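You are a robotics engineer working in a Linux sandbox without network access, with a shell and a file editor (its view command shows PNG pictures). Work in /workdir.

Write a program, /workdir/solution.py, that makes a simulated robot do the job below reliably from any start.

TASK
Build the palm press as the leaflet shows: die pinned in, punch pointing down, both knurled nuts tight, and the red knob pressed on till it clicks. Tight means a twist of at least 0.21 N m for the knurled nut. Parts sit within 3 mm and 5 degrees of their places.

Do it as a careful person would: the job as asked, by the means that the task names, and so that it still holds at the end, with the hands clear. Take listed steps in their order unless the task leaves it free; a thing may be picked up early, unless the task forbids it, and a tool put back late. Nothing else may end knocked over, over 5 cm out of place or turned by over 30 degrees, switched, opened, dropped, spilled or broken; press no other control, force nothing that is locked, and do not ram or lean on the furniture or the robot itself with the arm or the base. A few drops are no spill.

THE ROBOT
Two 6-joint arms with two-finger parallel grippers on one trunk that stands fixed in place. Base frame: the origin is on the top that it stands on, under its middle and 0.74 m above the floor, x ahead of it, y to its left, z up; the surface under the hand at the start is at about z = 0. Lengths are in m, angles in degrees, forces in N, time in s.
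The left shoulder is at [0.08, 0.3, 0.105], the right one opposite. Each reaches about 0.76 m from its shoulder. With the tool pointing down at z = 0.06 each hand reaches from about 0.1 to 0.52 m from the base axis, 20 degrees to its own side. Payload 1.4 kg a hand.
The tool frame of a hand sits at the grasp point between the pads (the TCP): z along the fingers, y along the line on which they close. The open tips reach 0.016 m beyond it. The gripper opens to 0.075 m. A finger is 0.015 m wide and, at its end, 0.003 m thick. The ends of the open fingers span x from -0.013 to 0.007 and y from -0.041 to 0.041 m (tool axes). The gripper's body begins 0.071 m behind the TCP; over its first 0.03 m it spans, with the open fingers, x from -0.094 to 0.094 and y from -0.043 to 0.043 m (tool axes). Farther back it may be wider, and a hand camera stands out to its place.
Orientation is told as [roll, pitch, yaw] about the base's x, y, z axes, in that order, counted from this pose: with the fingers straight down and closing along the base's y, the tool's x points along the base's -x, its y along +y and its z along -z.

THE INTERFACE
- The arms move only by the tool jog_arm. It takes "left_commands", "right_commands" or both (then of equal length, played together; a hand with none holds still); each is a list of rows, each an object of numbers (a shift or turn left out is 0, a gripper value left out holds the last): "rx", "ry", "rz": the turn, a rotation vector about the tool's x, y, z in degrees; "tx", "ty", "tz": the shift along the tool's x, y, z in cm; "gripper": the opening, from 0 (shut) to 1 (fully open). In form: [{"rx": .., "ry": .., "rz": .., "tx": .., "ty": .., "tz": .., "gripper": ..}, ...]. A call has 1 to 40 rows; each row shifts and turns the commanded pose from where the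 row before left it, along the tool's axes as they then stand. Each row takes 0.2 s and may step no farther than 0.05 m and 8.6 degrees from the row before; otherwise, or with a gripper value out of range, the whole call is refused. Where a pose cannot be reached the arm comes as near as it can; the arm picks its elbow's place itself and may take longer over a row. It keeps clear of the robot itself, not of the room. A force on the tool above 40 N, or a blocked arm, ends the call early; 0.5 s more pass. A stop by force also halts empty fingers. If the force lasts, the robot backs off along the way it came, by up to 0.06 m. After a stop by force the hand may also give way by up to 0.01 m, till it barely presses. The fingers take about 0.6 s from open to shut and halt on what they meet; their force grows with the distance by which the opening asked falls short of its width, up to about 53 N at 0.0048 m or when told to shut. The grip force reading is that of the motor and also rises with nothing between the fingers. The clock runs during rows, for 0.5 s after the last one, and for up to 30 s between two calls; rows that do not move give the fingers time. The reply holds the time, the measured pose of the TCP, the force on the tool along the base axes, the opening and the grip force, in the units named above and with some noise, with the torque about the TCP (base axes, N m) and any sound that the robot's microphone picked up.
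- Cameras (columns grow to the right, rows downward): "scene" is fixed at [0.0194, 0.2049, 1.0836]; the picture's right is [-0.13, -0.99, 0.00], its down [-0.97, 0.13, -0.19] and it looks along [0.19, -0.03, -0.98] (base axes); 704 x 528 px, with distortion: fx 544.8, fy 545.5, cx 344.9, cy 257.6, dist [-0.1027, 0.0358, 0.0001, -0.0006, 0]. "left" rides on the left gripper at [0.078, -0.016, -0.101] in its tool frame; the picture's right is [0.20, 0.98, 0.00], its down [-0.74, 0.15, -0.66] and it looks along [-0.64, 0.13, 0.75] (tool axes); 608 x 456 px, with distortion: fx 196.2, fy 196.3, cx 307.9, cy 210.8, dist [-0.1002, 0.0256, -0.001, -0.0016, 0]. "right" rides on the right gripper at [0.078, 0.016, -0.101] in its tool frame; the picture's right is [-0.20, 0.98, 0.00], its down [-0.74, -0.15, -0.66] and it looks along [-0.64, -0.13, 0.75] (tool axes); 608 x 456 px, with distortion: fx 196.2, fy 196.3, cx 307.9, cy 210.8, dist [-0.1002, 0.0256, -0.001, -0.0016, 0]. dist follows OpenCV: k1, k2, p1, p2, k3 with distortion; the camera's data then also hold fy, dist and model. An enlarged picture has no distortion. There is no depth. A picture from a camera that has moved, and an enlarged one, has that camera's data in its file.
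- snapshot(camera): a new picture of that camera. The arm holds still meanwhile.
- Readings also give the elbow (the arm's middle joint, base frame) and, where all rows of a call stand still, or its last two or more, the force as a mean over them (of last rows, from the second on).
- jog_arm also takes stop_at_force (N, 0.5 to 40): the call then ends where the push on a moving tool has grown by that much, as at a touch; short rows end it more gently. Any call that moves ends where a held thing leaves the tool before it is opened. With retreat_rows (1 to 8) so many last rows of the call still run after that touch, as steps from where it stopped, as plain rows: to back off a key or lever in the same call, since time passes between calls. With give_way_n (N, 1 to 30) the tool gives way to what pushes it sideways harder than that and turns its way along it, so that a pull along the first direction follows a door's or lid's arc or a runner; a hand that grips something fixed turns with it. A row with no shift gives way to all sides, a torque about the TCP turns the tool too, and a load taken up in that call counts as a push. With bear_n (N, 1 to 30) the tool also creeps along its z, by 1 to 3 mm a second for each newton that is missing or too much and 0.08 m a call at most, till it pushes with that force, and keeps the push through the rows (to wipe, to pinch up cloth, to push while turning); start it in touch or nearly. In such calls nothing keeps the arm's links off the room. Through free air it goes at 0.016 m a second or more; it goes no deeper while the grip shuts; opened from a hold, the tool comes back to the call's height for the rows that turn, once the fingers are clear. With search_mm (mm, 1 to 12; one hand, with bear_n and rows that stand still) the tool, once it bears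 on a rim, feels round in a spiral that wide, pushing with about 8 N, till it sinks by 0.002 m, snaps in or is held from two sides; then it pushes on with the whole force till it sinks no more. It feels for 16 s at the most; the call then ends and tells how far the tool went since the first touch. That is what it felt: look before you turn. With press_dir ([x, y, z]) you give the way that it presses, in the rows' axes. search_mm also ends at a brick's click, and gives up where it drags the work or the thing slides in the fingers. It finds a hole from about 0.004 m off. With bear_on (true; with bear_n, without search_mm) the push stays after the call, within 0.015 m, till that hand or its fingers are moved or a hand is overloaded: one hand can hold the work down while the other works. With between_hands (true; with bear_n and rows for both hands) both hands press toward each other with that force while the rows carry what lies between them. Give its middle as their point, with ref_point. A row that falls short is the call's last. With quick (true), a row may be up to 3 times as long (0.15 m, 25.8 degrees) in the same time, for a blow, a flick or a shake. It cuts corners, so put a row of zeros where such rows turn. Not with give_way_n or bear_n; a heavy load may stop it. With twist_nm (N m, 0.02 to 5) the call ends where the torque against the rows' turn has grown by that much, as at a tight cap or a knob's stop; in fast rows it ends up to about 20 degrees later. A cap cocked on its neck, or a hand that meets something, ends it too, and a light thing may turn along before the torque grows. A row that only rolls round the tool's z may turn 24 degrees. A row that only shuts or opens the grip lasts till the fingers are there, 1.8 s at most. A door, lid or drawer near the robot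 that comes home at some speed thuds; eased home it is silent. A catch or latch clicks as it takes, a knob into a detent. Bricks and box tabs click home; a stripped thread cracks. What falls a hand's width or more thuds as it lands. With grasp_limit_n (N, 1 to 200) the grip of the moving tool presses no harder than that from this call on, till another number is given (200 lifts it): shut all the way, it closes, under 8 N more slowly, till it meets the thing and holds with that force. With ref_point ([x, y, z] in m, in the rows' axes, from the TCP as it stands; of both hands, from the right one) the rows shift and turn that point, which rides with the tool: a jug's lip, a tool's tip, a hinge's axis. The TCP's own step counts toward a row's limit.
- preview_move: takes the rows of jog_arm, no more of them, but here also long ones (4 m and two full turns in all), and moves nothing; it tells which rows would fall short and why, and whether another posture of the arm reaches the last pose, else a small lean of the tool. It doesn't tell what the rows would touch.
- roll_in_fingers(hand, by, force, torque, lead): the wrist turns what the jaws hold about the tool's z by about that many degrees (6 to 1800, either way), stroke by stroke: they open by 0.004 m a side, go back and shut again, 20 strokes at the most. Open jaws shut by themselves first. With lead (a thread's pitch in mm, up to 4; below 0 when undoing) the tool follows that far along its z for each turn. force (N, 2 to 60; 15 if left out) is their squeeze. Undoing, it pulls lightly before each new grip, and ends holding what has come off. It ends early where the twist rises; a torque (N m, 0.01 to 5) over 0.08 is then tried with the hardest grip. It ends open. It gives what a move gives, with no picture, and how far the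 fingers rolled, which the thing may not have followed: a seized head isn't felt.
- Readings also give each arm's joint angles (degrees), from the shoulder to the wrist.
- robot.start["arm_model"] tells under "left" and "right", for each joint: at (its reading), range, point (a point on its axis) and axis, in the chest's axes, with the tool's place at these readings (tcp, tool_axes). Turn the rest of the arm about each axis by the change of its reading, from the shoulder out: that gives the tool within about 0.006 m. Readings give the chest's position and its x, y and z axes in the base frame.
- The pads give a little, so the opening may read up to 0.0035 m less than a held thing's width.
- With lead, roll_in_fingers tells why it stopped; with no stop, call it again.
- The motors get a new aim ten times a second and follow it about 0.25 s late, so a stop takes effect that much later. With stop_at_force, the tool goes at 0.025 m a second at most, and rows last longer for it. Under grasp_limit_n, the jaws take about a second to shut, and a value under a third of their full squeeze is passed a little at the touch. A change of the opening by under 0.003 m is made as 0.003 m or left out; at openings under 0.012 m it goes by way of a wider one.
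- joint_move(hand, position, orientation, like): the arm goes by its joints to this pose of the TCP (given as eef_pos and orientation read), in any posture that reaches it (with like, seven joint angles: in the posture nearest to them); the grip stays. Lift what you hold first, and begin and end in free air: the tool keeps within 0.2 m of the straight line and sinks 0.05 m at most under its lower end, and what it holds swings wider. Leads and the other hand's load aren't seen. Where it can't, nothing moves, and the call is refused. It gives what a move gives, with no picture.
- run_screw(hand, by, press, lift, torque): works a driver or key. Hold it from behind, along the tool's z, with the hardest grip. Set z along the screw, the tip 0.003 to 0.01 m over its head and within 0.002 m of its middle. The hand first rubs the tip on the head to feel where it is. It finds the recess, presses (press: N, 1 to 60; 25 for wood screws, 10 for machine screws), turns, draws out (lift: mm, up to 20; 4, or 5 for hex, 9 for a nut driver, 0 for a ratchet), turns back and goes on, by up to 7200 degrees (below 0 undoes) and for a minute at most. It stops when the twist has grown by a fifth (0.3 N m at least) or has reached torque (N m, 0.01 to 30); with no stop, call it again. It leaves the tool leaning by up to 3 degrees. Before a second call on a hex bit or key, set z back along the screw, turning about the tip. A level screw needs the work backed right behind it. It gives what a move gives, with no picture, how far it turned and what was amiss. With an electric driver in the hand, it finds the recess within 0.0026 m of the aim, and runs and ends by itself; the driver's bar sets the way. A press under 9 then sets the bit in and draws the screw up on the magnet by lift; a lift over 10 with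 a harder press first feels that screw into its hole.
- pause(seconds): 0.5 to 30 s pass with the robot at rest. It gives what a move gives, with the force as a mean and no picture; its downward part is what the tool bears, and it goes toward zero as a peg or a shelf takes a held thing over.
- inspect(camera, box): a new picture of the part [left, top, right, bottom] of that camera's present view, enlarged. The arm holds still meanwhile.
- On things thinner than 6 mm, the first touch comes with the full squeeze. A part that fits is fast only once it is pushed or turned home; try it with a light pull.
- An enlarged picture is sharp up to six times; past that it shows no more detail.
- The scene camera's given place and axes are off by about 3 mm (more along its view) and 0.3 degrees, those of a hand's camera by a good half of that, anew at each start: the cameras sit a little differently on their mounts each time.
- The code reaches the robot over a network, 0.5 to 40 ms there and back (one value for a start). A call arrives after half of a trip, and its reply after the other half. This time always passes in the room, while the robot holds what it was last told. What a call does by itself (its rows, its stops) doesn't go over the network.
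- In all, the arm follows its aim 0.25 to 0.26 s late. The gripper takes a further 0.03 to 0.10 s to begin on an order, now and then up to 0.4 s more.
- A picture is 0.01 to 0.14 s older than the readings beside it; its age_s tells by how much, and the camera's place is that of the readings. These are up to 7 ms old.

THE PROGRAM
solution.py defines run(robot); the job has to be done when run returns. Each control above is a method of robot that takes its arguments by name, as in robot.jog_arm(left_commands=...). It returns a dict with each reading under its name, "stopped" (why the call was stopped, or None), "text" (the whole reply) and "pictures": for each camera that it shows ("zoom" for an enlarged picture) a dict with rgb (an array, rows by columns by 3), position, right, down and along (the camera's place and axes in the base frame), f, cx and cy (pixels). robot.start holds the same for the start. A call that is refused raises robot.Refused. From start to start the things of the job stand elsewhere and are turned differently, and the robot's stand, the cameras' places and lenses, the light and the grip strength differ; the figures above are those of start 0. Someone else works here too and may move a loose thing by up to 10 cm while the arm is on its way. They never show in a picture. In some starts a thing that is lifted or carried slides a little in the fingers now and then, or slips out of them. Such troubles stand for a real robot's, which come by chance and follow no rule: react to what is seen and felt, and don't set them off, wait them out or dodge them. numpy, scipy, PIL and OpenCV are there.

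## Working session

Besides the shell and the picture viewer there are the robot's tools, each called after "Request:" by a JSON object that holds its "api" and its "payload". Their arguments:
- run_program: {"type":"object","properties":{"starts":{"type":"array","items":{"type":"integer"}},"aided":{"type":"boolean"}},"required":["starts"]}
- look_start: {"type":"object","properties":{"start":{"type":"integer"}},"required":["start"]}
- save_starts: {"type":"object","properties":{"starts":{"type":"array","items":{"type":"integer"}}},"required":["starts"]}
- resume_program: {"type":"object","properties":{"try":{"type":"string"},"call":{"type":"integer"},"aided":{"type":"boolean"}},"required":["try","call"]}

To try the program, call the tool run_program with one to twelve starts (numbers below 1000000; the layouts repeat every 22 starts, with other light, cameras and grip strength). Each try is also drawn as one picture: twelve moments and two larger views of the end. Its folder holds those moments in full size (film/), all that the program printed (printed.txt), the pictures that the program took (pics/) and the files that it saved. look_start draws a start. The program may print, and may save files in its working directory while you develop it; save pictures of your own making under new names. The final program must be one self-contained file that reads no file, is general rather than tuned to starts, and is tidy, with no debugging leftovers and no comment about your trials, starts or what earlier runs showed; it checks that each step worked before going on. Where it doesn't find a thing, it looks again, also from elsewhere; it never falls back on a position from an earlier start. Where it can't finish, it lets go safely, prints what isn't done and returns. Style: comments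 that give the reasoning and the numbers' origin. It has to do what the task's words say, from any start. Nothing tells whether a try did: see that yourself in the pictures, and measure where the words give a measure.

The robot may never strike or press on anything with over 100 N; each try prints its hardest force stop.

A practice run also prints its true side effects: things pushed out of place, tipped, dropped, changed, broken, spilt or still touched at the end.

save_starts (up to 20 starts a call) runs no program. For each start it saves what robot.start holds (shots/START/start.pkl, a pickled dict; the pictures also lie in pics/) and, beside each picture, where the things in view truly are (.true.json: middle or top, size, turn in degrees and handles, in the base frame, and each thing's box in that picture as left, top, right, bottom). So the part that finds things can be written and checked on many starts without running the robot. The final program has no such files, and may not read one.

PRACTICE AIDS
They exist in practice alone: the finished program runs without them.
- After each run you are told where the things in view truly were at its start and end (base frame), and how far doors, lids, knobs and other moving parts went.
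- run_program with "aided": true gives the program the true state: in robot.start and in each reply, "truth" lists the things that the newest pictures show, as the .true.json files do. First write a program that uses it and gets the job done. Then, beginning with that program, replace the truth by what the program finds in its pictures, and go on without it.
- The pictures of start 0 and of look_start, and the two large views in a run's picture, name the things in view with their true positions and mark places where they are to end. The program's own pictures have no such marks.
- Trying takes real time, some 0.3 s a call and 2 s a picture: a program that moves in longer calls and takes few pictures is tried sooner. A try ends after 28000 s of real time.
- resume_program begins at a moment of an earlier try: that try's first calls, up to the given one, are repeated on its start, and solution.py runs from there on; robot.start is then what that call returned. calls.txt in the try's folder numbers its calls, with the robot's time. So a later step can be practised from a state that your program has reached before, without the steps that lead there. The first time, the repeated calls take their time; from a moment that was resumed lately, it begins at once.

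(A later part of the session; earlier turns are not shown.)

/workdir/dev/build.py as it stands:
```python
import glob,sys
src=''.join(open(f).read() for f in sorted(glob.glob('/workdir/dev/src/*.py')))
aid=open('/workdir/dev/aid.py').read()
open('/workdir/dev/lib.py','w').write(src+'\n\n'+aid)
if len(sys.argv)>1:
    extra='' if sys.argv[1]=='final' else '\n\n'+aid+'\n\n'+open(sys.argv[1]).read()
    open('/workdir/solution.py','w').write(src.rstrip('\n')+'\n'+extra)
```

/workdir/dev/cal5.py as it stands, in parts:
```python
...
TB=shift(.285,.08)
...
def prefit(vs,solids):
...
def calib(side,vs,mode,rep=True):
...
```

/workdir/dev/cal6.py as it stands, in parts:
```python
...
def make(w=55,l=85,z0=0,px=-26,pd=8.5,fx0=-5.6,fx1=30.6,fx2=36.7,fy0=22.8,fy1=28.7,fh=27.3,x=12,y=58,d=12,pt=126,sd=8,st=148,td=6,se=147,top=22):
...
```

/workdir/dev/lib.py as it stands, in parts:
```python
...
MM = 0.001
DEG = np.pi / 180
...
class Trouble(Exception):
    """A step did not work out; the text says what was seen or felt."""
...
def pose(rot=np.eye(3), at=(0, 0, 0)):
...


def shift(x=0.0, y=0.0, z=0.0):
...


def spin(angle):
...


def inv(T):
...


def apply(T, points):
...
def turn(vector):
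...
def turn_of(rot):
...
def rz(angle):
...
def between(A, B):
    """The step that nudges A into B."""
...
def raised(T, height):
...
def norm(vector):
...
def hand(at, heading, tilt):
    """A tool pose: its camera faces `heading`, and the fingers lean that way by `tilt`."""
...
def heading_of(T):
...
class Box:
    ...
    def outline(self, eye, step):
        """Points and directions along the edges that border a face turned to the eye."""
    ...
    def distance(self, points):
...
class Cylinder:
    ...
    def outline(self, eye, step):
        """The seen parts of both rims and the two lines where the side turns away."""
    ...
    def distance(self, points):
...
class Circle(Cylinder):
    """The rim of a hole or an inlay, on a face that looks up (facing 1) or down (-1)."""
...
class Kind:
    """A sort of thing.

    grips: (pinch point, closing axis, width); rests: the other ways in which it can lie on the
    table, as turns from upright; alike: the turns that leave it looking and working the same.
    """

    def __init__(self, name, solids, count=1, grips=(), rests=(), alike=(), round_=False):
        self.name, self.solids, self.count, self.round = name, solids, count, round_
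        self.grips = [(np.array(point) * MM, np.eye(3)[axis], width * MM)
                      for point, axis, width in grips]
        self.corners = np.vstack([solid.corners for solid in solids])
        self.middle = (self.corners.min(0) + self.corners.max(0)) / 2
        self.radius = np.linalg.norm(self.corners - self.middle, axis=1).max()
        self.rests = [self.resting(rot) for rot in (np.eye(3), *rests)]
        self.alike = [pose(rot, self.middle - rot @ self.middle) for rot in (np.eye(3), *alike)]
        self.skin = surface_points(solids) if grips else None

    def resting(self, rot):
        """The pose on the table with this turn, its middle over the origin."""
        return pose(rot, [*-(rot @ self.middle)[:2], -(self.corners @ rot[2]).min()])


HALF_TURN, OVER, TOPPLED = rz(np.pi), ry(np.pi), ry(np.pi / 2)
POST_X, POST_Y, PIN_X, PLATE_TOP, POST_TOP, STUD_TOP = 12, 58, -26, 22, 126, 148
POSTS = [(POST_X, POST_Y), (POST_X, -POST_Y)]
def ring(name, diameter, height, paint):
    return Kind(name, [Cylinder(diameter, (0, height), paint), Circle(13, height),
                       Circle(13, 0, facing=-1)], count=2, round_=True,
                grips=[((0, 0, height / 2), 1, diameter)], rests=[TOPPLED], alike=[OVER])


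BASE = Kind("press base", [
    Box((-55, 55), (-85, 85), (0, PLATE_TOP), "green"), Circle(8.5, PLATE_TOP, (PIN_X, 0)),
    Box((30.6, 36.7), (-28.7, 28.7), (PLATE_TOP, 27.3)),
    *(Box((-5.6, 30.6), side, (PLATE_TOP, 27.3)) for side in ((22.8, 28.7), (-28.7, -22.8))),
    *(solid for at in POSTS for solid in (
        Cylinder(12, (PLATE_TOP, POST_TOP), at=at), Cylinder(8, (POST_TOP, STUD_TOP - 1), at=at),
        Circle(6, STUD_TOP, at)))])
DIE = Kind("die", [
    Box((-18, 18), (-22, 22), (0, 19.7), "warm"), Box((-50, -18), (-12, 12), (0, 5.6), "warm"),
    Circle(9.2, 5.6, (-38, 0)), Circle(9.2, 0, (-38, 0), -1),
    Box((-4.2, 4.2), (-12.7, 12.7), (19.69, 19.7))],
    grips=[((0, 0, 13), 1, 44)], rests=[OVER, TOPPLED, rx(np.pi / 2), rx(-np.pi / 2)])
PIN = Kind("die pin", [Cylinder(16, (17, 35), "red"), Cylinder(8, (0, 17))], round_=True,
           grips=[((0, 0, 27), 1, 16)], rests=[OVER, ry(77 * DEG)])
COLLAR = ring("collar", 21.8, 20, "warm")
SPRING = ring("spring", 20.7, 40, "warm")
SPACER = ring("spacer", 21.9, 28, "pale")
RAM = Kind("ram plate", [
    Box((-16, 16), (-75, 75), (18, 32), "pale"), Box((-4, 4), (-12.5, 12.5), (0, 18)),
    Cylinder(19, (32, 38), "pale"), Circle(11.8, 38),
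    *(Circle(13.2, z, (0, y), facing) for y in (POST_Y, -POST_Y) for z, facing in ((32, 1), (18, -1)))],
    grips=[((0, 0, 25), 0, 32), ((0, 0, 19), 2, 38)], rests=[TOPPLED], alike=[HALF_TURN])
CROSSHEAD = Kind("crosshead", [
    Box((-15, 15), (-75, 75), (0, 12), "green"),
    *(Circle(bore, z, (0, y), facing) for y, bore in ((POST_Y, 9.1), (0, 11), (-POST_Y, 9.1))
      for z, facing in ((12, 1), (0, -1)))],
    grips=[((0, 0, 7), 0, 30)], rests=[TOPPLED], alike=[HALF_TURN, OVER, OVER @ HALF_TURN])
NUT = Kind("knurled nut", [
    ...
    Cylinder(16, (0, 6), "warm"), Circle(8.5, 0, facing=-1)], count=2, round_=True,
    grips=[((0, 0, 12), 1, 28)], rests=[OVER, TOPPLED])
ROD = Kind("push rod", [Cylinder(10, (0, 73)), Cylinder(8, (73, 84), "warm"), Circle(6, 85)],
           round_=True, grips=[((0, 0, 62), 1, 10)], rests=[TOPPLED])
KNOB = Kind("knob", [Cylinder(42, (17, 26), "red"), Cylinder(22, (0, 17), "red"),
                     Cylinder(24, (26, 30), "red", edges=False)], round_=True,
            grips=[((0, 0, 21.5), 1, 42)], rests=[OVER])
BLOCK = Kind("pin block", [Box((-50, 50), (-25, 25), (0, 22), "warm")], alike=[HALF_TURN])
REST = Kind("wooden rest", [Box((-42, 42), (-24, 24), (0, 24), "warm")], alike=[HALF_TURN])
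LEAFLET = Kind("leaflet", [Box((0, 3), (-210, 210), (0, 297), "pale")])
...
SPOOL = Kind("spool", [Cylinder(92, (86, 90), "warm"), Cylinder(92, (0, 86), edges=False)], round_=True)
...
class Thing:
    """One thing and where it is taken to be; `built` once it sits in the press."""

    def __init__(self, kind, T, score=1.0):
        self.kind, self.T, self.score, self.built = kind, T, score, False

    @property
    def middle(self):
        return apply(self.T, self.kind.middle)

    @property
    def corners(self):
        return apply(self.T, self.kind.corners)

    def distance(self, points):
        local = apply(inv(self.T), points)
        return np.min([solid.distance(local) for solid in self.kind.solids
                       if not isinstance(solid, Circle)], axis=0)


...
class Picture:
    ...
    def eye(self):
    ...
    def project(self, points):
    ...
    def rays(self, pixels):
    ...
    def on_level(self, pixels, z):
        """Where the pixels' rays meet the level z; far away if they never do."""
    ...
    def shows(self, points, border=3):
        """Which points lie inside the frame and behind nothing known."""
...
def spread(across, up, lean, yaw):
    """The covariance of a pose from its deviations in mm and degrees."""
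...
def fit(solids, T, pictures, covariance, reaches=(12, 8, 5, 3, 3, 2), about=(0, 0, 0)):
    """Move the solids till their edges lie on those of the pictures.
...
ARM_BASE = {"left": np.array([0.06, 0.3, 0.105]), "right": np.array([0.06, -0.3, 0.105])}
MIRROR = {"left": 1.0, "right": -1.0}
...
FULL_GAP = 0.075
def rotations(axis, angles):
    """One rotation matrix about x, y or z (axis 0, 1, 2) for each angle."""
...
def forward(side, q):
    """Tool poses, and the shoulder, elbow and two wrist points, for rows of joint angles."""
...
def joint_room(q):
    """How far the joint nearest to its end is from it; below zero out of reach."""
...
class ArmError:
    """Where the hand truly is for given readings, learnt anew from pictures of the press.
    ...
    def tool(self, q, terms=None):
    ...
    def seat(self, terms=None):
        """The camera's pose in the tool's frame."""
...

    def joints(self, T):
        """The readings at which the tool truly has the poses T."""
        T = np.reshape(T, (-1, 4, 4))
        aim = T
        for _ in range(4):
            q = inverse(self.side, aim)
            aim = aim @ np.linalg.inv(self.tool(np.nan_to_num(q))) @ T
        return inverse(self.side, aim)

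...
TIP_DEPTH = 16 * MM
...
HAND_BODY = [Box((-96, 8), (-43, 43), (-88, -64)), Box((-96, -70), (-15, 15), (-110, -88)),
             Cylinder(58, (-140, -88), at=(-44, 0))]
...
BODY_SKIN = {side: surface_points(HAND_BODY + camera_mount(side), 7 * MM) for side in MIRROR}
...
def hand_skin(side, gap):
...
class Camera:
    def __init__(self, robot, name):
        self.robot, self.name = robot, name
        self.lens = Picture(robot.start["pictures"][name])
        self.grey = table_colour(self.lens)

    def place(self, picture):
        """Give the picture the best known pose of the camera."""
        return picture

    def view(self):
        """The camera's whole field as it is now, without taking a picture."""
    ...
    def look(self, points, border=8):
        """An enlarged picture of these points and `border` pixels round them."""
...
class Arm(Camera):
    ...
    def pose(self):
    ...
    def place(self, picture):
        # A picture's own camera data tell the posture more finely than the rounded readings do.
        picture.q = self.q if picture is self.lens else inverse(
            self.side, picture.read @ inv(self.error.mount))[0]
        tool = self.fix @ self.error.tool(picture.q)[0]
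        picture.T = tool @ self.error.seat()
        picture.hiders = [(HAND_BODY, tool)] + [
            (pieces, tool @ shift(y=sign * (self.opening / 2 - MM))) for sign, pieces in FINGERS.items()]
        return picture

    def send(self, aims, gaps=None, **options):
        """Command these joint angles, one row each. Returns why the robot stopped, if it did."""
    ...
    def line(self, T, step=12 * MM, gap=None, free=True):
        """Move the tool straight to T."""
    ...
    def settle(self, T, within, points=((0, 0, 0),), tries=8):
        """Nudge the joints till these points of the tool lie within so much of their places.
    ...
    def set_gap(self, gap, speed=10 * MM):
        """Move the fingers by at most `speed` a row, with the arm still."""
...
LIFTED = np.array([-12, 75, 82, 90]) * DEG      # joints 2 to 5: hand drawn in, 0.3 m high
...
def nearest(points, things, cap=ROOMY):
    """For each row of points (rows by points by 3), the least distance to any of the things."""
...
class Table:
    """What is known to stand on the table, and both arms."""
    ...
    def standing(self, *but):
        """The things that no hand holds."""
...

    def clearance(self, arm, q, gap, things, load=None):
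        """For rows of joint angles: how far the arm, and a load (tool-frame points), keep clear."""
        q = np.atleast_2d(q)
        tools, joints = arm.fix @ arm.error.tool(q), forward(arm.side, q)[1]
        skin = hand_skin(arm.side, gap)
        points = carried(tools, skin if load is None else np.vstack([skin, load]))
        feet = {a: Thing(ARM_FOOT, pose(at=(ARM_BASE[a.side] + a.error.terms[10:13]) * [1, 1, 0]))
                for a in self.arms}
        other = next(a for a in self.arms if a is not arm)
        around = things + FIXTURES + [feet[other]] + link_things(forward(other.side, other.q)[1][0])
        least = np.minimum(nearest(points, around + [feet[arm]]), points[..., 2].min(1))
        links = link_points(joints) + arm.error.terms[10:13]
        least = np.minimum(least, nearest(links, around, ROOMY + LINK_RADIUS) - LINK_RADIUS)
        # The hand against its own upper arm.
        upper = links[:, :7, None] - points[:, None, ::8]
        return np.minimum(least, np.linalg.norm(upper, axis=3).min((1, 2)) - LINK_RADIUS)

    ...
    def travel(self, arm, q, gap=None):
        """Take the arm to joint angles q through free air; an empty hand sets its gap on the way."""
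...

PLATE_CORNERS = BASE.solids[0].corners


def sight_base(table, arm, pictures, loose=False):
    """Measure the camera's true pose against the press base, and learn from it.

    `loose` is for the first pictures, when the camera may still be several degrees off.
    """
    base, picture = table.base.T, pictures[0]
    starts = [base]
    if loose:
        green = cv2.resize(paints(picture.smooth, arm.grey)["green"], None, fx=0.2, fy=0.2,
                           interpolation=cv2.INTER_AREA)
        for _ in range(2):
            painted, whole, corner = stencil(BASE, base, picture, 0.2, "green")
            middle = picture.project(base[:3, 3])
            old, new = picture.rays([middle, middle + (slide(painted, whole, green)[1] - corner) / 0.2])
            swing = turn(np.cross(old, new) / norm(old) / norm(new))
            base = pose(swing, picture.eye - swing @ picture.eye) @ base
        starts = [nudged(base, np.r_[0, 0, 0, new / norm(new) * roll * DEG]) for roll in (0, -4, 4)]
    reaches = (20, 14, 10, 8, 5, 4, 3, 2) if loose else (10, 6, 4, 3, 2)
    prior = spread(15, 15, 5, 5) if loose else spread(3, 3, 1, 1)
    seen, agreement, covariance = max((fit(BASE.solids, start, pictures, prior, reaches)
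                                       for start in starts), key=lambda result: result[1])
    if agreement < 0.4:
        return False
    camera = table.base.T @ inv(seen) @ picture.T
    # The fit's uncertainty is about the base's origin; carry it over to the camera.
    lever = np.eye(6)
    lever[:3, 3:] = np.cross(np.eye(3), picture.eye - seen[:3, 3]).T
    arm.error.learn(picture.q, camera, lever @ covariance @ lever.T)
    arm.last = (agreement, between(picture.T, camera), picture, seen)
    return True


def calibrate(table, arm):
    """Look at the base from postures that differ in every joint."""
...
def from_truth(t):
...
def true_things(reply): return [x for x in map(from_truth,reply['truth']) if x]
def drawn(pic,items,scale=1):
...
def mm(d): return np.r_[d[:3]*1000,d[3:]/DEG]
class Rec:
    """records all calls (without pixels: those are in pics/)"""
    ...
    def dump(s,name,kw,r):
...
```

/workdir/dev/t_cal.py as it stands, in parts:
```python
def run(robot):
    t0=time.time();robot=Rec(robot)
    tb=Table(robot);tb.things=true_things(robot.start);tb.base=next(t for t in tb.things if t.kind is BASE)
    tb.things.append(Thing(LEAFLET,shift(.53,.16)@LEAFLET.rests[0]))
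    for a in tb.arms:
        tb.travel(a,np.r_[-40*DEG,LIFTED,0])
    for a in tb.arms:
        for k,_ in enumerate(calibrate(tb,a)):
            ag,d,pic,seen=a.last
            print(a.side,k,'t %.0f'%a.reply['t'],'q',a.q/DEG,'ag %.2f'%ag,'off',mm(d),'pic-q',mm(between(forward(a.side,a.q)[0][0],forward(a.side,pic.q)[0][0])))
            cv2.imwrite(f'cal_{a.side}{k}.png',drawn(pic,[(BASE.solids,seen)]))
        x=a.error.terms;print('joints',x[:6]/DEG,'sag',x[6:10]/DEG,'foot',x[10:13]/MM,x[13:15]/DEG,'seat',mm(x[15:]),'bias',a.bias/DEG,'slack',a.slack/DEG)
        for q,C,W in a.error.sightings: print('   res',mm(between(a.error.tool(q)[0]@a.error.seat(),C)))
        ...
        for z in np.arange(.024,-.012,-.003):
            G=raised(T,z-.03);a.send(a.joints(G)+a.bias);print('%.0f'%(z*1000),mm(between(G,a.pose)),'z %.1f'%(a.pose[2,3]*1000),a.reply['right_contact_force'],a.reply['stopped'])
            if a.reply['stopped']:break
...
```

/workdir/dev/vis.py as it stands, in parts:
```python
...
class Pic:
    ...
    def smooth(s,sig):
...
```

```bash
cd /workdir/dev; cat >> cal6.py <<'E'
for v in vs: v['pic'].T=TB@inv(v['T'])@v['pic'].read;v['pic'].hiders=[(make(**par),TB)]
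ts=[from_truth(t) for t in json.load(open('/workdir/shots/0/pics/000_scene.true.json'))['things']]+[Thing(BLOCK,shift(.24,-.104)@spin(-77*DEG))]
ims=[]
for t in ts:
    if t.kind in(BASE,REST):continue
    ps=[v['pic'] for v in vs if v['pic'].shows(t.corners).mean()>.8]
    if len(ps)<3:continue
    T,ag,c=fit(t.kind.solids,t.T,ps,spread(5,5,.05,2),(5,4,3,2,2,2));print(t.kind.name,len(ps),'%.2f'%ag,mm(between(t.T,T)))
E
python3 cal6.py | tail -14; python3 - <<'E'
import cv2
im=cv2.imread('/workdir/runs/011_start0/pics/'+sorted(f for f in __import__('os').listdir('/workdir/runs/011_start0/pics') if f.endswith('zoom.png'))[11])
cv2.imwrite('/workdir/view/a.png',cv2.resize(im[:230,100:560][::-1,::-1],None,fx=3,fy=3,interpolation=cv2.INTER_CUBIC))
E
```

```text
die pin 27 0.73 [-0.44 -0.21 -2.98  0.   -0.   -0.  ]
ram plate 9 0.77 [-0.17  0.21 -4.16  0.   -0.   -0.29]
crosshead 35 0.92 [-0.12 -0.37 -2.17 -0.01 -0.    0.23]
push rod 13 0.59 [-0.23  0.14 -2.4   0.   -0.   -0.  ]
collar 17 0.82 [-0.46 -0.47 -2.32  0.   -0.    0.  ]
spring 18 0.52 [-0.85  0.03 -0.78 -0.   -0.   -0.  ]
spacer 12 0.69 [ 0.16  0.39 -1.93 -0.    0.    0.  ]
collar 36 0.82 [ 0.24 -0.49 -2.35  0.   -0.   -0.  ]
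spring 35 0.63 [ 0.32  0.18  1.31  0.   -0.   -0.  ]
spacer 30 0.93 [ 0.21  0.21 -2.08 -0.   -0.    0.  ]
knob 18 0.71 [-0.28  0.52 -3.6  -0.   -0.   -0.  ]
knurled nut 11 0.77 [ 0.15 -0.2  -2.27 -0.   -0.    0.  ]
knurled nut 8 0.69 [ 0.26  0.11 -2.16  0.   -0.    0.  ]
pin block 14 0.87 [-0.07  0.25 -2.17 -0.    0.   -0.31]
```

View /workdir/view/a.png

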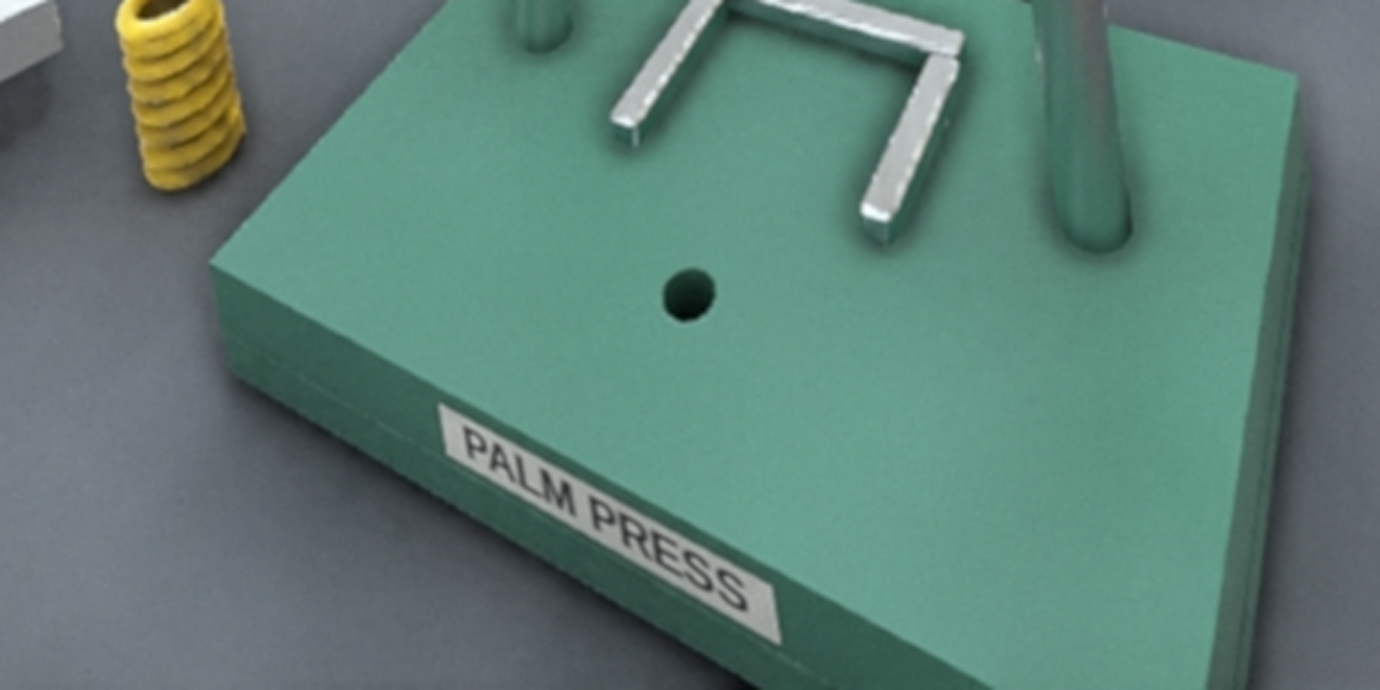

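```bash
cd /workdir/dev; python3 - <<'E'
s=open('src/25_things.py').read()
s=s.replace("= 12, 58, -26, 22, 126, 148","= 12, 58, -26, 24, 127, 148")
a=s.index('BASE = Kind');b=s.index('DIE = Kind')
s=s[:a]+'''BASE = Kind("press base", [
    Box((-54.9, 54.9), (-84.9, 84.9), (2.6, PLATE_TOP), "green"), Circle(8.6, PLATE_TOP, (PIN_X, 0)),
    Box((30.6, 36.7), (-28.7, 28.7), (PLATE_TOP, 29.3)),
    *(Box((-5.6, 30.6), side, (PLATE_TOP, 29.3)) for side in ((22.8, 28.7), (-28.7, -22.8))),
    *(solid for at in POSTS for solid in (
        Cylinder(11.9, (PLATE_TOP, POST_TOP), at=at), Cylinder(7.85, (POST_TOP, 147.3), at=at),
        Circle(5.9, STUD_TOP, at)))])
BASE.rests = [np.eye(4)]
'''+s[b:]
open('src/25_things.py','w').write(s)
E
python3 build.py
cat > cal7.py <<'E'
from cal5 import *
import lib
for v in views: v['T']=v['T']@shift(z=-.001)
prefit(views,BASE.solids)
data={}
for side in MIRROR:
    E=calib(side,views,'a');data[side]=E
pickle.dump({s:(E.mount,E.sightings,E.terms) for s,E in data.items()},open('/tmp/cal.pkl','wb'))
E
python3 cal7.py
cat > cal8.py <<'E'
from lib import *
D=pickle.load(open('/tmp/cal.pkl','rb'))
def frames(side,q):
    # origins and axes of the six joints
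    T,j=forward(side,q);s=MIRROR[side];sw=rotations(2,-s*q[:,0]);y=sw[:,:,1];wr=sw@rotations(1,(q[:,1:4]-[0,np.pi/2,np.pi/2]).sum(1))
    return T,[np.tile(ARM_BASE[side],(len(q),1)),j[:,0],j[:,1],j[:,2],j[:,3],j[:,3]],[sw[:,:,2],y,y,y,wr[:,:,0],T[:,:3,2]],[sw,sw@rotations(1,q[:,1]),sw@rotations(1,q[:,1]+q[:,2]-np.pi/2),wr,None,T[:,:3,:3]]
out={}
for side,(mount,S,x) in D.items():
    E=ArmError(side,mount);Q,C,W=(np.array(c) for c in zip(*S))
    def off(x):
        P=E.tool(Q,x)@E.seat(x);return np.c_[P[:,:3,3]-C[:,:3,3],turn_of(P[:,:3,:3]@C[:,:3,:3].transpose(0,2,1))]
    r=off(x);J=np.stack([(off(x+np.eye(len(x))[k]*E.SPREAD*1e-3)-r)/1e-3 for k in range(len(x))],-1)
    T,O,A,R=frames(side,Q);c=C[:,:3,3]
    tw=lambda o,a:np.c_[np.cross(a,c-o),a]
    ex={}
    for k in range(6):
        ex[f'gain{k}']=[tw(O[k],A[k])*(Q[:,k]-Q[:,k].mean())[:,None]*.02]
        ex[f'quad{k}']=[tw(O[k],A[k])*((Q[:,k]-Q[:,k].mean())**2)[:,None]*.02]
        if R[k] is not None:
            ex[f'len{k}']=[np.c_[R[k][:,:,i],0*c]*.003 for i in range(3)]
            ex[f'skew{k}']=[tw(O[min(k+1,5)],R[k][:,:,i])*.01 for i in(0,2)]
    def solve(cols):
        JJ=np.concatenate([J]+[c_[...,None] for c_ in cols],-1);A_=np.einsum('nij,njk->nik',W,JJ).reshape(-1,JJ.shape[-1]);b=np.einsum('nij,nj->ni',W,r).ravel()
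        x0=np.r_[x/E.SPREAD,np.zeros(len(cols))];d=-np.linalg.solve(A_.T@A_+np.eye(len(x0)),A_.T@b+x0)
        return ((A_@d+b)**2).sum()+((x0+d)**2).sum(),d[len(x):],r+JJ@d
    base=solve([])[0];print(side,'chi2',base,len(Q)*6)
    used=[]
    for it in range(3):
        res=sorted((solve(used+v)[0],k) for k,v in ex.items());print([(k,round(c_)) for c_,k in res[:5]]);used+=ex.pop(res[0][1]);print('   ',solve(used)[1],np.sqrt((np.array([mm(e) for e in solve(used)[2]])**2).mean(0)))
E
python3 cal8.py
```

```text
left a 24 rms [0.32 0.35 0.26 0.09 0.06 0.12] j [ 0.04  0.38 -0.08  2.84 -0.4   1.54] sag [0.99 0.08 3.08 1.58] foot [10.88  3.34 -2.62] [ 0.06 -1.02] seat [-1.53  1.11  0.94 -0.1  -0.05 -0.04]
right a 24 rms [0.63 0.5  0.3  0.11 0.1  0.15] j [-0.66 -0.18 -0.73 -3.14 -1.2   0.66] sag [ 1.21 -0.11  4.56  2.16] foot [-17.05  -0.39   0.8 ] [-0.27 -0.47] seat [ 2.27 -0.7  -1.07  0.15  0.09  0.04]
left chi2 88.96723659785145 144
[('gain5', 83), ('skew2', 85), ('skew1', 86), ('gain1', 87), ('quad5', 87)]
    [0.08] [0.28 0.35 0.26 0.09 0.07 0.11]
[('skew2', 80), ('gain1', 81), ('skew1', 81), ('quad5', 81), ('len5', 82)]
    [ 0.08  0.23 -0.29] [0.3  0.35 0.26 0.09 0.07 0.11]
[('gain1', 78), ('quad5', 78), ('skew1', 78), ('skew3', 78), ('len2', 79)]
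    [ 0.08  0.26 -0.29  0.29] [0.31 0.36 0.25 0.08 0.07 0.11]
right chi2 144.9236493226091 144
[('gain5', 132), ('skew1', 137), ('len3', 138), ('len2', 140), ('len1', 140)]
    [-0.13] [0.6  0.5  0.3  0.11 0.1  0.14]
[('skew1', 125), ('len3', 125), ('len2', 126), ('len1', 126), ('len0', 126)]
    [-0.12  0.35 -0.13] [0.57 0.49 0.3  0.1  0.1  0.13]
[('len5', 120), ('len3', 122), ('skew2', 122), ('skew0', 122), ('len2', 122)]
    [-0.13  0.34 -0.13  0.78 -0.23 -0.37] [0.57 0.49 0.29 0.1  0.1  0.13]
```

```bash
cd /workdir/dev; cat > src/35_colours.py <<'E'


# ---------------------------------------------------------------- finding things in pictures

def ramp(value, low, high):
    return np.clip((value - low) / (high - low), 0, 1)


def table_colour(picture):
    """The table is grey, so its median colour in a wide picture gives the light's cast."""
    grid = np.mgrid[0.1:0.45:0.02, -0.5:0.5:0.02, 0:1].reshape(3, -1).T
    columns, rows = picture.project(grid[picture.shows(grid)]).astype(int).T
    return np.median(picture.smooth[rows, columns] if len(rows) > 20
                     else picture.smooth.reshape(-1, 3), axis=0)


def paints(image, grey, window):
    """For each pixel, how surely (0 to 1) it is red, warm (brass, yellow, wood), green or pale.

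    Pale is what outshines the table within `window` pixels, so that sunlit patches do not count.
    """
    r, g, b = np.moveaxis(np.log(image * (grey.mean() / grey).astype(np.float32) + 12), 2, 0)
    red = ramp(r - g, 0.35, 0.55) * ramp((r - g) - (g - b), 0.15, 0.35)
    warm = ramp(r - b, 0.25, 0.45) * ramp(g - b, 0.12, 0.25) * (1 - red)
    green = ramp(g - r, 0.12, 0.25) * ramp(g - b, -0.08, 0.0)
    g = np.ascontiguousarray(g)
    table = cv2.morphologyEx(g, cv2.MORPH_OPEN, np.ones((int(window) | 1,) * 2, np.uint8))
    pale = ramp(g - table, 0.2, 0.4) * (1 - np.maximum(np.maximum(red, warm), green))
    return {"red": red, "warm": warm, "green": green, "pale": pale}


class Clues:
    """A picture shrunk to `grain` metres a pixel at some point: its paints, and its edges by direction."""

    def __init__(self, picture, point, grain):
        self.picture = picture
        depth = (point - picture.eye) @ picture.T[:3, 2]
        self.scale = float(np.clip(depth / picture.focal[0] / grain, 0.1, 1))
        image = cv2.resize(picture.rgb, None, fx=self.scale, fy=self.scale,
                           interpolation=cv2.INTER_AREA).astype(np.float32)
        # No pale part is over 45 mm wide.
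        self.paints = paints(image, picture.grey, 45 * MM / depth * picture.focal[0] * self.scale)
        light = cv2.GaussianBlur(np.log(image + 12), (0, 0), 0.7)
        dx, dy = (cv2.Sobel(light, -1, 1 - k, k) / 8 for k in (0, 1))
        self.edges = []
        for angle in np.arange(8) * np.pi / 8:
            c, s = np.float32(np.cos(angle)), np.float32(np.sin(angle))
            across = np.linalg.norm(dx * c + dy * s, axis=2) - np.linalg.norm(dy * c - dx * s, axis=2)
            self.edges.append(ramp(across, 0.01, 0.12))

    def shrunk(self, pixels):
        return (pixels + 0.5) * self.scale - 0.5

    def stencil(self, kind, T, corner, size):
        """Masks of where each paint of the kind shows, and (under None) of the whole thing."""
        masks = {}
        for solid in kind.solids:
            shape = self.shrunk(self.picture.project(apply(T, solid.corners))) - corner
            hull = cv2.convexHull((np.clip(shape, -2000, 2000) * 16).astype(np.int32))
            for paint in {solid.paint, None}:
                cv2.fillConvexPoly(masks.setdefault(paint, np.zeros(size[::-1], np.uint8)), hull, 1, shift=4)
        return masks

    def match(self, kind, T, reach):
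        """Slide the thing, as it would look at T, up to `reach` shrunk pixels each way.

        Returns the best merit (edges where it has edges, its paint inside and none round it;
        1 at most) and the shift in pixels of the picture.
        """
        _, pixels, normals = outline(kind.solids, T, self.picture, 2 / self.scale)
        if len(pixels) < 12:
            return 0.0, np.zeros(2)
        pixels = np.round(self.shrunk(pixels)).astype(int)
        corner, size = pixels.min(0) - 4, np.ptp(pixels, axis=0) + 9

        def window(image, outside):
            move = np.float32([[1, 0, reach - corner[0]], [0, 1, reach - corner[1]]])
            return cv2.warpAffine(image, move, tuple(size + 2 * reach), flags=cv2.INTER_NEAREST,
                                  borderValue=outside)

        span = 2 * reach + 1
        edges = [window(image, 0.3) for image in self.edges]
        bins = np.round(np.arctan2(normals[:, 1], normals[:, 0]) / (np.pi / 8)).astype(int) % 8
        merit = sum(edges[k][y:y + span, x:x + span] for (x, y), k in zip(pixels - corner, bins)) / len(bins)
        masks = self.stencil(kind, T, corner, size)
        inside = masks[kind.paint]
        band = (cv2.dilate(masks[None], np.ones((7, 7), np.uint8))
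                - cv2.dilate(masks[None], np.ones((3, 3), np.uint8)))
        template = (inside / max(inside.sum(), 1) - band / max(band.sum(), 1)).astype(np.float32)
        merit += cv2.matchTemplate(window(self.paints[kind.paint], 0.5), template, cv2.TM_CCORR)
        _, best, _, at = cv2.minMaxLoc(merit)
        return best / 2, (np.array(at) - reach) / self.scale

    def slide(self, kind, T, distance):
        """The merit and pose of the thing after sliding it up to `distance` over the table."""
        middle = apply(T, kind.middle)
        depth = max((middle - self.picture.eye) @ self.picture.T[:3, 2], 0.03)
        merit, move = self.match(kind, T, int(distance / depth * self.picture.focal[0] * self.scale) + 1)
        found = self.picture.on_level(self.picture.project(middle) + move, middle[2])[0]
        return merit, pose(at=found - middle) @ T
E
python3 - <<'E'
s=open('src/25_things.py').read()
s=s.replace('''    grips: (pinch point, closing axis, width); rests''','''    grips: (pinch point, closing axis, width, how far below that point the fingertips may go);
    rests''')
s=s.replace('''        self.grips = [(np.array(point) * MM, np.eye(3)[axis], width * MM)
                      for point, axis, width in grips]
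''','''        self.grips = [(np.array(point) * MM, np.eye(3)[axis], width * MM, below * MM)
                      for point, axis, width, below in grips]
        self.paint = next((solid.paint for solid in solids if solid.paint), None)
''')
for a,b in [("((0, 0, height / 2), 1, diameter)","((0, 0, height / 2 + 1), 1, diameter, min(height / 2 - 2, 14))"),
 ("((0, 0, 13), 1, 44)","((-2, 0, 14.5), 1, 44, 7)"),("((0, 0, 27), 1, 16)","((0, 0, 27), 1, 16, 7.5)"),
 ("((0, 0, 25), 0, 32), ((0, 0, 19), 2, 38)","((0, 0, 23), 0, 32, 10), ((0, 0, 19), 2, 38, 10)"),
 ("((0, 0, 7), 0, 30)","((0, 0, 8), 0, 30, 5.5)"),("((0, 0, 12), 1, 28)","((0, 0, 12), 1, 28, 8.5)"),
 ("((0, 0, 62), 1, 10)","((0, 0, 60), 1, 10, 12)"),("((0, 0, 21.5), 1, 42)","((0, 0, 20.5), 1, 42, 10)"),
 ("(18, 32)","(16, 30)"),("(0, 18)),\n    Cylinder(19, (32, 38)","(0, 16)),\n    Cylinder(19, (30, 38)"),("((32, 1), (18, -1))","((30, 1), (16, -1))")]:
    assert a in s,a
    s=s.replace(a,b)
open('src/25_things.py','w').write(s)
s=open('src/45_hand.py').read()
s=s.replace('''        self.grey = table_colour(self.lens)
''','''        self.grey = table_colour(self.lens)
''').replace('''        """Give the picture the best known pose of the camera."""
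''','''        """Give the picture the best known pose of the camera."""
        picture.grey = self.grey
''')
a=s.index("        # A picture's own camera data");b=s.index("        picture.hiders = [(HAND_BODY")
s=s[:a]+'''        tool = self.pose
        picture.T, picture.grey = tool @ self.error.seat(), self.grey
'''+s[b:]
open('src/45_hand.py','w').write(s)
s=open('src/60_survey.py').read()
a=s.index("        green = cv2.resize");b=s.index("            swing = turn(")
s=s[:a]+'''        clues = Clues(picture, base[:3, 3], 2.5 * MM)
        for _ in range(2):
            middle = picture.project(base[:3, 3])
            old, new = picture.rays([middle, middle + clues.match(BASE, base, 20)[1]])
'''+s[b:]
s=s.replace("PLATE_CORNERS = BASE.solids[0].corners\n\n\n","").replace("picture.q","arm.q")
s=s.replace("agreement < 0.4","agreement < 0.55")
s=s.replace('''    arm.last = (agreement''','''    arm.fix = camera @ inv(arm.error.tool(arm.q)[0] @ arm.error.seat())
    arm.last = (agreement''')
open('src/60_survey.py','w').write(s)
E
cat > src/70_handling.py <<'E'


# ---------------------------------------------------------------- choosing a grip

SPARE_GAP = 14 * MM     # the fingers open this much wider than the part to go round it
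LET_GO = 5 * MM         # and this much to let go of it in the press


class Grip:
    """The tool's pose in a part's frame, and the width that the fingers close on."""

    def __init__(self, T, width, tilt, key):
        self.T, self.width, self.tilt, self.key = T, width, tilt, key


def grips_on(kind, T, tilts=(20, 10, 30, 0, 40, -10)):
    """Ways to take a part that lies at T: pads level, fingers down or leaning along the pads."""
    for number, (point, axis, width, below) in enumerate(kind.grips):
        pinch = apply(T, point)
        turns = np.arange(0, 360, 15) if kind.round else (0, 180)
        for angle in turns:
            closing = T[:3, :3] @ (rz(angle * DEG) @ axis if kind.round else axis * np.cos(angle * DEG))
            if abs(closing[2]) > (0.1 if kind.round else 0.35):
                continue
            for tilt in np.array(tilts) * DEG:
                rot = hand(pinch, np.arctan2(-closing[0], closing[1]), tilt)[:3, :3]
                rot = turn(np.cross(rot[:, 1], closing)) @ rot
                # The lowest corner of the 14 mm wide tips stays 2.5 mm over the table.
                drop = min(below, pinch[2] - 2.5 * MM) - 7 * MM * abs(np.sin(tilt))
                depth = np.clip(TIP_DEPTH - drop / np.cos(tilt), 0, 14 * MM)
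                grip = inv(T) @ pose(rot, pinch - depth * rot[:, 2])
                # Grips that differ only by a turn of a round part serve alike at the other end.
                key = (number, *np.round(grip[2] * [20, 20, 20, 500]), 0 if kind.round else angle)
                yield Grip(grip, width, tilt, key)


class Seat:
    """A part's place in the press: its pose T there, and how it gets there.

    entries: heights over T at which it meets something that it has to slip over or into, the
    first one first; marks: the points of the part that meet it; slides: it may be let go on the
    way down, once the post comes near the palm.
    """

    def __init__(self, table, kind, x, y, z, entries, marks=((0, 0, 0),), slides=False):
        self.kind, self.T = kind, table.base.T @ shift(x * MM, y * MM, z * MM)
        self.entries, self.marks, self.slides = np.array(entries) * MM, np.array(marks) * MM, slides
        self.hover = self.entries[0] + 12 * MM

    def poses(self):
        turns = [spin(angle * DEG) for angle in range(0, 360, 15)] if self.kind.round else [np.eye(4)]
        return [self.T @ turned @ alike for turned in turns for alike in self.kind.alike]


def comfort(q):
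    """0 to 1: room to the joints' ends, and distance from the wrist's singular sideways posture."""
    room = np.minimum(joint_room(q), 75 * DEG - np.abs(np.nan_to_num(q[..., 4]) - np.pi / 2)).min(-1)
    return np.where(room > 1.5 * DEG, np.minimum(room / (8 * DEG), 1), 0)


def joints_above(arm, tools, heights):
    """Joint angles for each tool pose raised by each of the heights."""
    raised_tools = np.repeat(np.array(tools)[:, None], len(heights), axis=1)
    raised_tools[..., 2, 3] += heights
    return arm.error.joints(raised_tools).reshape(len(tools), len(heights), 6)


def lift_of(thing):
    """How far to go straight up with a part: clear of its neighbours, the rod also of its block."""
    return 45 * MM


def pick_merit(table, arm, thing, grip, q):
    """0 to 1 for a pick with joint angles q (from the grip up); 0 where the hand has no room."""
    gap = min(grip.width + SPARE_GAP, FULL_GAP)
    room = table.clearance(arm, q, gap, table.standing(thing), floor=False).min()
    itself = thing.distance(apply(thing.T @ grip.T, hand_skin(arm.side, gap))).min()
    low = apply(thing.T @ grip.T, BODY_SKIN[arm.side])[:, 2].min()
    room = min(room, low)
    return min(room / (15 * MM), 1) if min(room, itself) > 3 * MM else 0


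def plan_seating(table, arm, seat, grip, thing):
    """The best of the seat's equal poses for this grip: (merit, pose, height to let go at)."""
    poses = [T for T in seat.poses() if (T @ grip.T)[2, 2] < 0.1]
    if not poses:
        return 0, None, None
    heights = np.linspace(0, seat.hover, int(seat.hover / (6 * MM)) + 2)
    q = joints_above(arm, [T @ grip.T for T in poses], heights[[0, -1]])
    merits = comfort(q) * (1 - 0.3 * np.abs(np.nan_to_num(q[:, 0, 5])) / np.pi)
    best = 0, None, None
    for k in np.argsort(-merits)[:8]:
        if merits[k] <= best[0]:
            break
        path = joints_above(arm, [poses[k] @ grip.T], heights)[0]
        room = table.clearance(arm, np.nan_to_num(path), grip.width + LET_GO, table.standing(thing))
        lowest = 0
        if seat.slides:
            lowest = 1 + max(np.flatnonzero(room < 5 * MM), default=-1)
            if lowest >= len(heights) or heights[lowest] > 60 * MM:
                continue
        least = room[lowest:].min()
        merit = merits[k] * np.interp(least, (-1 * MM, 0, 5 * MM), (0, 0.5, 1)) * (1 - 3 * heights[lowest])
        if merit > best[0]:
            best = merit, poses[k], heights[lowest]
    return best


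def plan_direct(table, thing, seat, T=None):
    """The best (merit, arm, grip, seated pose, release height) from the table to the seat."""
    lying = thing if T is None else Thing(thing.kind, T)
    options, best, seatings = [], (0,), {}
    grips = list(grips_on(thing.kind, lying.T))
    for arm in table.arms:
        q = joints_above(arm, [lying.T @ grip.T for grip in grips], np.linspace(0, lift_of(thing), 4))
        reach = np.linalg.norm(seat.T[:2, 3] - ARM_BASE[arm.side][:2])
        for grip, path, ease in zip(grips, q, comfort(q)):
            liking = (1 - 0.25 * abs(grip.tilt - 15 * DEG)) * (1 - 0.1 * abs(path[0, 5]) / np.pi) * (1.3 - reach)
            if ease > 0:
                options.append((ease * liking, arm, grip, path))
    for merit, arm, grip, path in sorted(options, key=lambda option: -option[0]):
        if merit <= best[0]:
            break
        if (arm, grip.key) not in seatings:
            seatings[arm, grip.key] = grip, plan_seating(table, arm, seat, grip, thing)
        like, (seating, goal, release) = seatings[arm, grip.key]
        if merit * seating > best[0]:
            merit *= seating * pick_merit(table, arm, lying, grip, path)
            if merit > best[0]:
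                best = merit, arm, grip, goal @ like.T @ inv(grip.T), release
    return best


# ---------------------------------------------------------------- picking up

def others_in_view(table, picture, thing):
    near = [t for t in table.standing(thing) if norm(t.middle - thing.middle) < 0.1 + t.kind.radius]
    picture.hiders = picture.hiders + [(t.kind.solids, t.T) for t in near]
    return picture


def measure_lying(table, arm, thing, covariance, slide):
    """Measure a part from the hand that is about to take it; returns the new covariance."""
    kind = thing.kind
    picture = others_in_view(table, arm.look(thing.corners, 6 + slide / MM), thing)
    merit, T = Clues(picture, thing.middle, kind.radius / 25).slide(kind, thing.T, slide)
    T, agreement, covariance = fit(kind.solids, T, [picture], covariance, (10, 7, 5, 3, 3, 2), kind.middle)
    note("lying", picture, kind, T, merit=merit, ag=agreement, moved=between(thing.T, T))
    if merit < 0.3 or agreement < 0.3:
        raise Trouble(f"the {kind.name} is not where it was seen")
    thing.T = T
    return covariance


def measure_held(table, arm):
    """Measure how the part sits in the fingers."""
    thing, tool = arm.held, arm.pose
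    thing.T = tool @ arm.grip
    picture = arm.look(thing.corners, 8)
    T, agreement, _ = fit(thing.kind.solids, thing.T, [picture], spread(1.5, 1.0, 1.5, 1.5),
                          (14, 10, 7, 5, 3, 3, 2), thing.kind.middle)
    note("held", picture, thing.kind, T, ag=agreement, moved=between(thing.T, T),
         grip=apply(inv(tool) @ T, thing.kind.middle))
    thing.T, arm.grip = T, inv(tool) @ T


def pick(table, arm, thing, grip):
    gap = min(grip.width + SPARE_GAP, FULL_GAP)
    lift = lift_of(thing)
    table.travel(arm, arm.error.joints(raised(thing.T @ grip.T, lift))[0], gap)
    covariance = measure_lying(table, arm, thing, spread(5, 2, 0.7, 4), 15 * MM)
    arm.line(raised(thing.T @ grip.T, 20 * MM))
    measure_lying(table, arm, thing, covariance + spread(1, 0.5, 0.3, 0.3), 3 * MM)
    arm.line(raised(thing.T @ grip.T, 2 * MM), 6 * MM)
    arm.settle(thing.T @ grip.T, 0.8 * MM)
    before = arm.pose
    arm.set_gap(grip.width + 3 * MM)
    arm.set_gap(grip.width - 8 * MM, 3 * MM)
    note("shut", gap=arm.opening, force=arm.reply[arm.side + "_grip_force"], aim=between(thing.T @ grip.T, before),
         pulled=between(before, arm.pose))
    if not -5 * MM < arm.opening - grip.width < 2 * MM:
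        raise Trouble(f"the fingers closed to {arm.opening / MM:.0f} mm on the {thing.kind.name}")
    arm.held, arm.grip = thing, inv(arm.pose) @ thing.T
    measure_held(table, arm)
    arm.line(raised(arm.pose, lift), 6 * MM)


# ---------------------------------------------------------------- seating

def sight_press(table, arm):
    """Correct the hand's pose by pictures of the base and of the studs."""
    pictures = [arm.look(table.base.corners)]
    studs = apply(table.base.T, np.array([(*at, z) for at in POSTS for z in (POST_TOP, STUD_TOP)]) * MM)
    stud = min((studs[:2], studs[2:]), key=lambda ends: norm(ends[1] - arm.pose[:3, 3]))
    if arm.view().shows(stud).any():
        pictures.append(arm.look(stud, 12))
    if arm.held:
        arm.held.T = arm.pose @ arm.grip
    for picture in pictures:
        picture.hiders = picture.hiders + [(t.kind.solids, t.T) for t in table.things
                                           if t.built or t is arm.held]
    found = sight_base(table, arm, pictures)
    for picture in pictures:
        note("press", picture, BASE, arm.last[3], found=found, ag=arm.last[0], moved=arm.last[1])


def lower(arm, seat, goal, height, step):
    """Go down the line over `goal` to this height; False if the part is held up on the way."""
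    while True:
        now = (arm.pose @ arm.grip)[2, 3] - goal[2, 3]
        if now < height + 1.5 * MM:
            return True
        aim = max(height, now - step)
        arm.line(raised(goal, aim) @ inv(arm.grip), 3 * MM, free=False)
        off = between(raised(goal, aim), arm.pose @ arm.grip)
        note("lower", aim=aim, off=off, force=arm.reply[arm.side + "_contact_force"])
        if off[2] > 0.7 * (now - aim) and arm.push > 6 * MM:
            return False


def seat_part(table, arm, seat, goal, release):
    thing = arm.held
    table.travel(arm, arm.error.joints(raised(goal, seat.hover) @ inv(arm.grip))[0])
    for attempt in range(4):
        measure_held(table, arm)
        sight_press(table, arm)
        start = raised(goal, seat.entries[0] + 2.5 * MM) @ inv(arm.grip)
        arm.line(start, 4 * MM)
        arm.settle(start, 0.5 * MM, apply(arm.grip, seat.marks))
        note("start", off=between(raised(goal, seat.entries[0] + 2.5 * MM), arm.pose @ arm.grip))
        if all(lower(arm, seat, goal, max(release, entry + 2 * MM), 15 * MM)
               and lower(arm, seat, goal, max(release, entry - 6 * MM), 4 * MM) for entry in seat.entries
               ) and lower(arm, seat, goal, release, 15 * MM):
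            return
        measure_held(table, arm)
        arm.line(raised(goal, seat.entries[0] + 5 * MM) @ inv(arm.grip), 6 * MM, free=False)
    raise Trouble(f"the {thing.kind.name} does not go in")


def let_go(table, arm, goal, height):
    thing = arm.held
    arm.send(arm.joints(arm.pose) + arm.bias)
    arm.set_gap(arm.opening + LET_GO + 2 * MM, 4 * MM)
    arm.held, thing.T, thing.built = None, goal, True
    arm.line(raised(arm.pose, height), 10 * MM, free=False)
E
python3 - <<'E'
s=open('src/50_table.py').read()
s=s.replace("gap, things, load=None):","gap, things, load=None, floor=True):")
s=s.replace("        least = np.minimum(nearest(points, around + [feet[arm]]), points[..., 2].min(1))\n","""        least = nearest(points, around + [feet[arm]])
        if floor:
            least = np.minimum(least, points[..., 2].min(1))
""")
open('src/50_table.py','w').write(s)
s=open('src/45_hand.py').read()
s=s.replace('''    def joints(self, T):
        return self.error.joints(inv''','''    @property
    def push(self):
        """How far below the hand it is commanded, less its sag; the arm gives about 0.85 N a mm."""
        unloaded = forward(self.side, self.q + self.bias)[0][0]
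        return unloaded[2, 3] - self.command[2, 3]

    def joints(self, T):
        return self.error.joints(inv''')
open('src/45_hand.py','w').write(s)
open('src/05_note.py','w').write('')
open('aid.py','a').write('''
NOTE=dict(n=0,robot=None,save=True)
def note(what,picture=None,kind=None,T=None,**kw):
    def f(v):
        if isinstance(v,np.ndarray): return str(mm(v) if v.shape==(6,) else v*1000)
        if isinstance(v,(float,np.floating)): return '%.1fmm'%(v*1000) if abs(v)<.2 and v!=0 else '%.2f'%v
        return str(v)
    n=NOTE['robot'].n if NOTE['robot'] else 0
    if picture is not None and NOTE['save']:
        NOTE['n']+=1;os.makedirs('n',exist_ok=True);im=drawn(picture,[(kind.solids,T)] if kind else [])
        cv2.imwrite('n/%03d_%s.jpg'%(NOTE['n'],what),im[::-1,::-1] if picture.rgb.shape[1]<700 else im);what+='#%d'%NOTE['n']
    print(n,what,kind.name if kind else '',*(k+'='+f(v) for k,v in kw.items()),flush=True)
''')
E
rm src/05_note.py
cat > t_seq.py <<'E'
def seats(tb):
    P=POSTS;S=[Seat(tb,DIE,12,0,24,[5.5]),Seat(tb,PIN,PIN_X,0,12.6,[17,11.4])]
    S+=[Seat(tb,COLLAR,*p,24,[124,103],slides=True) for p in P]+[Seat(tb,SPRING,*p,44,[104,83],slides=True) for p in P]
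    S+=[Seat(tb,RAM,12,0,68,[64,43],[(0,58,16),(0,-58,16)])]
    S+=[Seat(tb,SPACER,*p,98,[50,29],slides=True) for p in P]+[Seat(tb,CROSSHEAD,12,0,127,[21],[(0,58,0),(0,-58,0)])]
    return S
def setup(robot):
    tb=Table(robot);tb.things=true_things(robot.start);tb.base=next(t for t in tb.things if t.kind is BASE);tb.base.T[2,3]=0
    tb.things+=[Thing(LEAFLET,shift(.53,.16)@LEAFLET.rests[0]),Thing(BLOCK,shift(.24,-.104)@spin(-77*DEG)),Thing(SPOOL,shift(.6,.42))]
    for a in tb.arms: tb.travel(a,np.r_[-40*DEG,LIFTED,0])
    for a in tb.arms:
        for k,_ in enumerate(calibrate(tb,a)): note('cal',ag=a.last[0],off=a.last[1])
        x=a.error.terms;print('joints',x[:6]/DEG,'sag',x[6:10]/DEG,'foot',x[10:13]/MM,x[13:15]/DEG,'seat',mm(x[15:]))
        tb.travel(a,np.r_[-40*DEG,LIFTED,0])
    return tb
def run(robot):
    robot=NOTE['robot']=Rec(robot);tb=setup(robot)
    for seat in seats(tb):
        t0=time.time()
        plans=[(plan_direct(tb,t,seat),t) for t in tb.things if t.kind is seat.kind and not t.built]
        plan,thing=max(plans,key=lambda p:p[0][0])
        if plan[0]==0: print('NO PLAN',seat.kind.name);continue
        m,arm,grip,goal,release=plan
        print('=====',seat.kind.name,arm.side,'merit %.2f tilt %.0f pick heading %.0f seat heading %.0f release %.0f plan %.1fs'%(m,grip.tilt/DEG,heading_of(thing.T@grip.T)/DEG,heading_of(goal@grip.T)/DEG,release*1000,time.time()-t0))
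        for o in tb.arms:
            if o is not arm and o.q[0]>-30*DEG: tb.travel(o,np.r_[-40*DEG,LIFTED,0])
        pick(tb,arm,thing,grip);seat_part(tb,arm,seat,goal,release);let_go(tb,arm,goal,seat.hover-release+5*MM)
        p=arm.look(thing.corners,10);note('after',p,thing.kind,thing.T)
E
python3 build.py t_seq.py
cat > o_plan.py <<'E'
from lib import *
exec(open('t_seq.py').read())
class R: pass
r=R();r.start=pickle.load(open('/workdir/shots/0/start.pkl','rb'));r.start['truth']=json.load(open('/workdir/shots/0/pics/000_scene.true.json'))['things']
tb=Table(r);tb.things=true_things(r.start);tb.base=next(t for t in tb.things if t.kind is BASE);tb.base.T[2,3]=0
tb.things+=[Thing(LEAFLET,shift(.53,.16)@LEAFLET.rests[0]),Thing(BLOCK,shift(.24,-.104)@spin(-77*DEG)),Thing(SPOOL,shift(.6,.42))]
for a in tb.arms:a.q=np.r_[-40*DEG,LIFTED,0]
for seat in seats(tb):
    t0=time.time()
    plans=[(plan_direct(tb,t,seat),t) for t in tb.things if t.kind is seat.kind and not t.built]
    plan,thing=max(plans,key=lambda p:p[0][0])
    if plan[0]==0: print('NO PLAN',seat.kind.name);thing.T=seat.T;thing.built=True;continue
    m,arm,grip,goal,release=plan
    print('=====',seat.kind.name,arm.side,'merit %.2f tilt %.0f pick heading %.0f seat heading %.0f release %.0f plan %.1fs'%(m,grip.tilt/DEG,heading_of(thing.T@grip.T)/DEG,heading_of(goal@grip.T)/DEG,release*1000,time.time()-t0))
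    thing.T=goal;thing.built=True
E
python3 o_plan.py
```

```text
NO PLAN die
===== die pin left merit 0.69 tilt 30 pick heading -27 seat heading -45 release 0 plan 0.9s
===== collar left merit 0.86 tilt 20 pick heading -62 seat heading -30 release 41 plan 1.4s
===== collar left merit 0.79 tilt 20 pick heading -0 seat heading -45 release 41 plan 0.9s
===== spring left merit 0.89 tilt 30 pick heading -61 seat heading -30 release 12 plan 0.9s
===== spring left merit 0.17 tilt 40 pick heading -57 seat heading -45 release 6 plan 0.5s
NO PLAN ram plate
===== spacer right merit 0.73 tilt 30 pick heading 7 seat heading 60 release 6 plan 0.7s
===== spacer right merit 0.61 tilt 40 pick heading 121 seat heading 60 release 6 plan 0.8s
===== crosshead right merit 0.25 tilt 30 pick heading 84 seat heading 90 release 0 plan 0.1s
```

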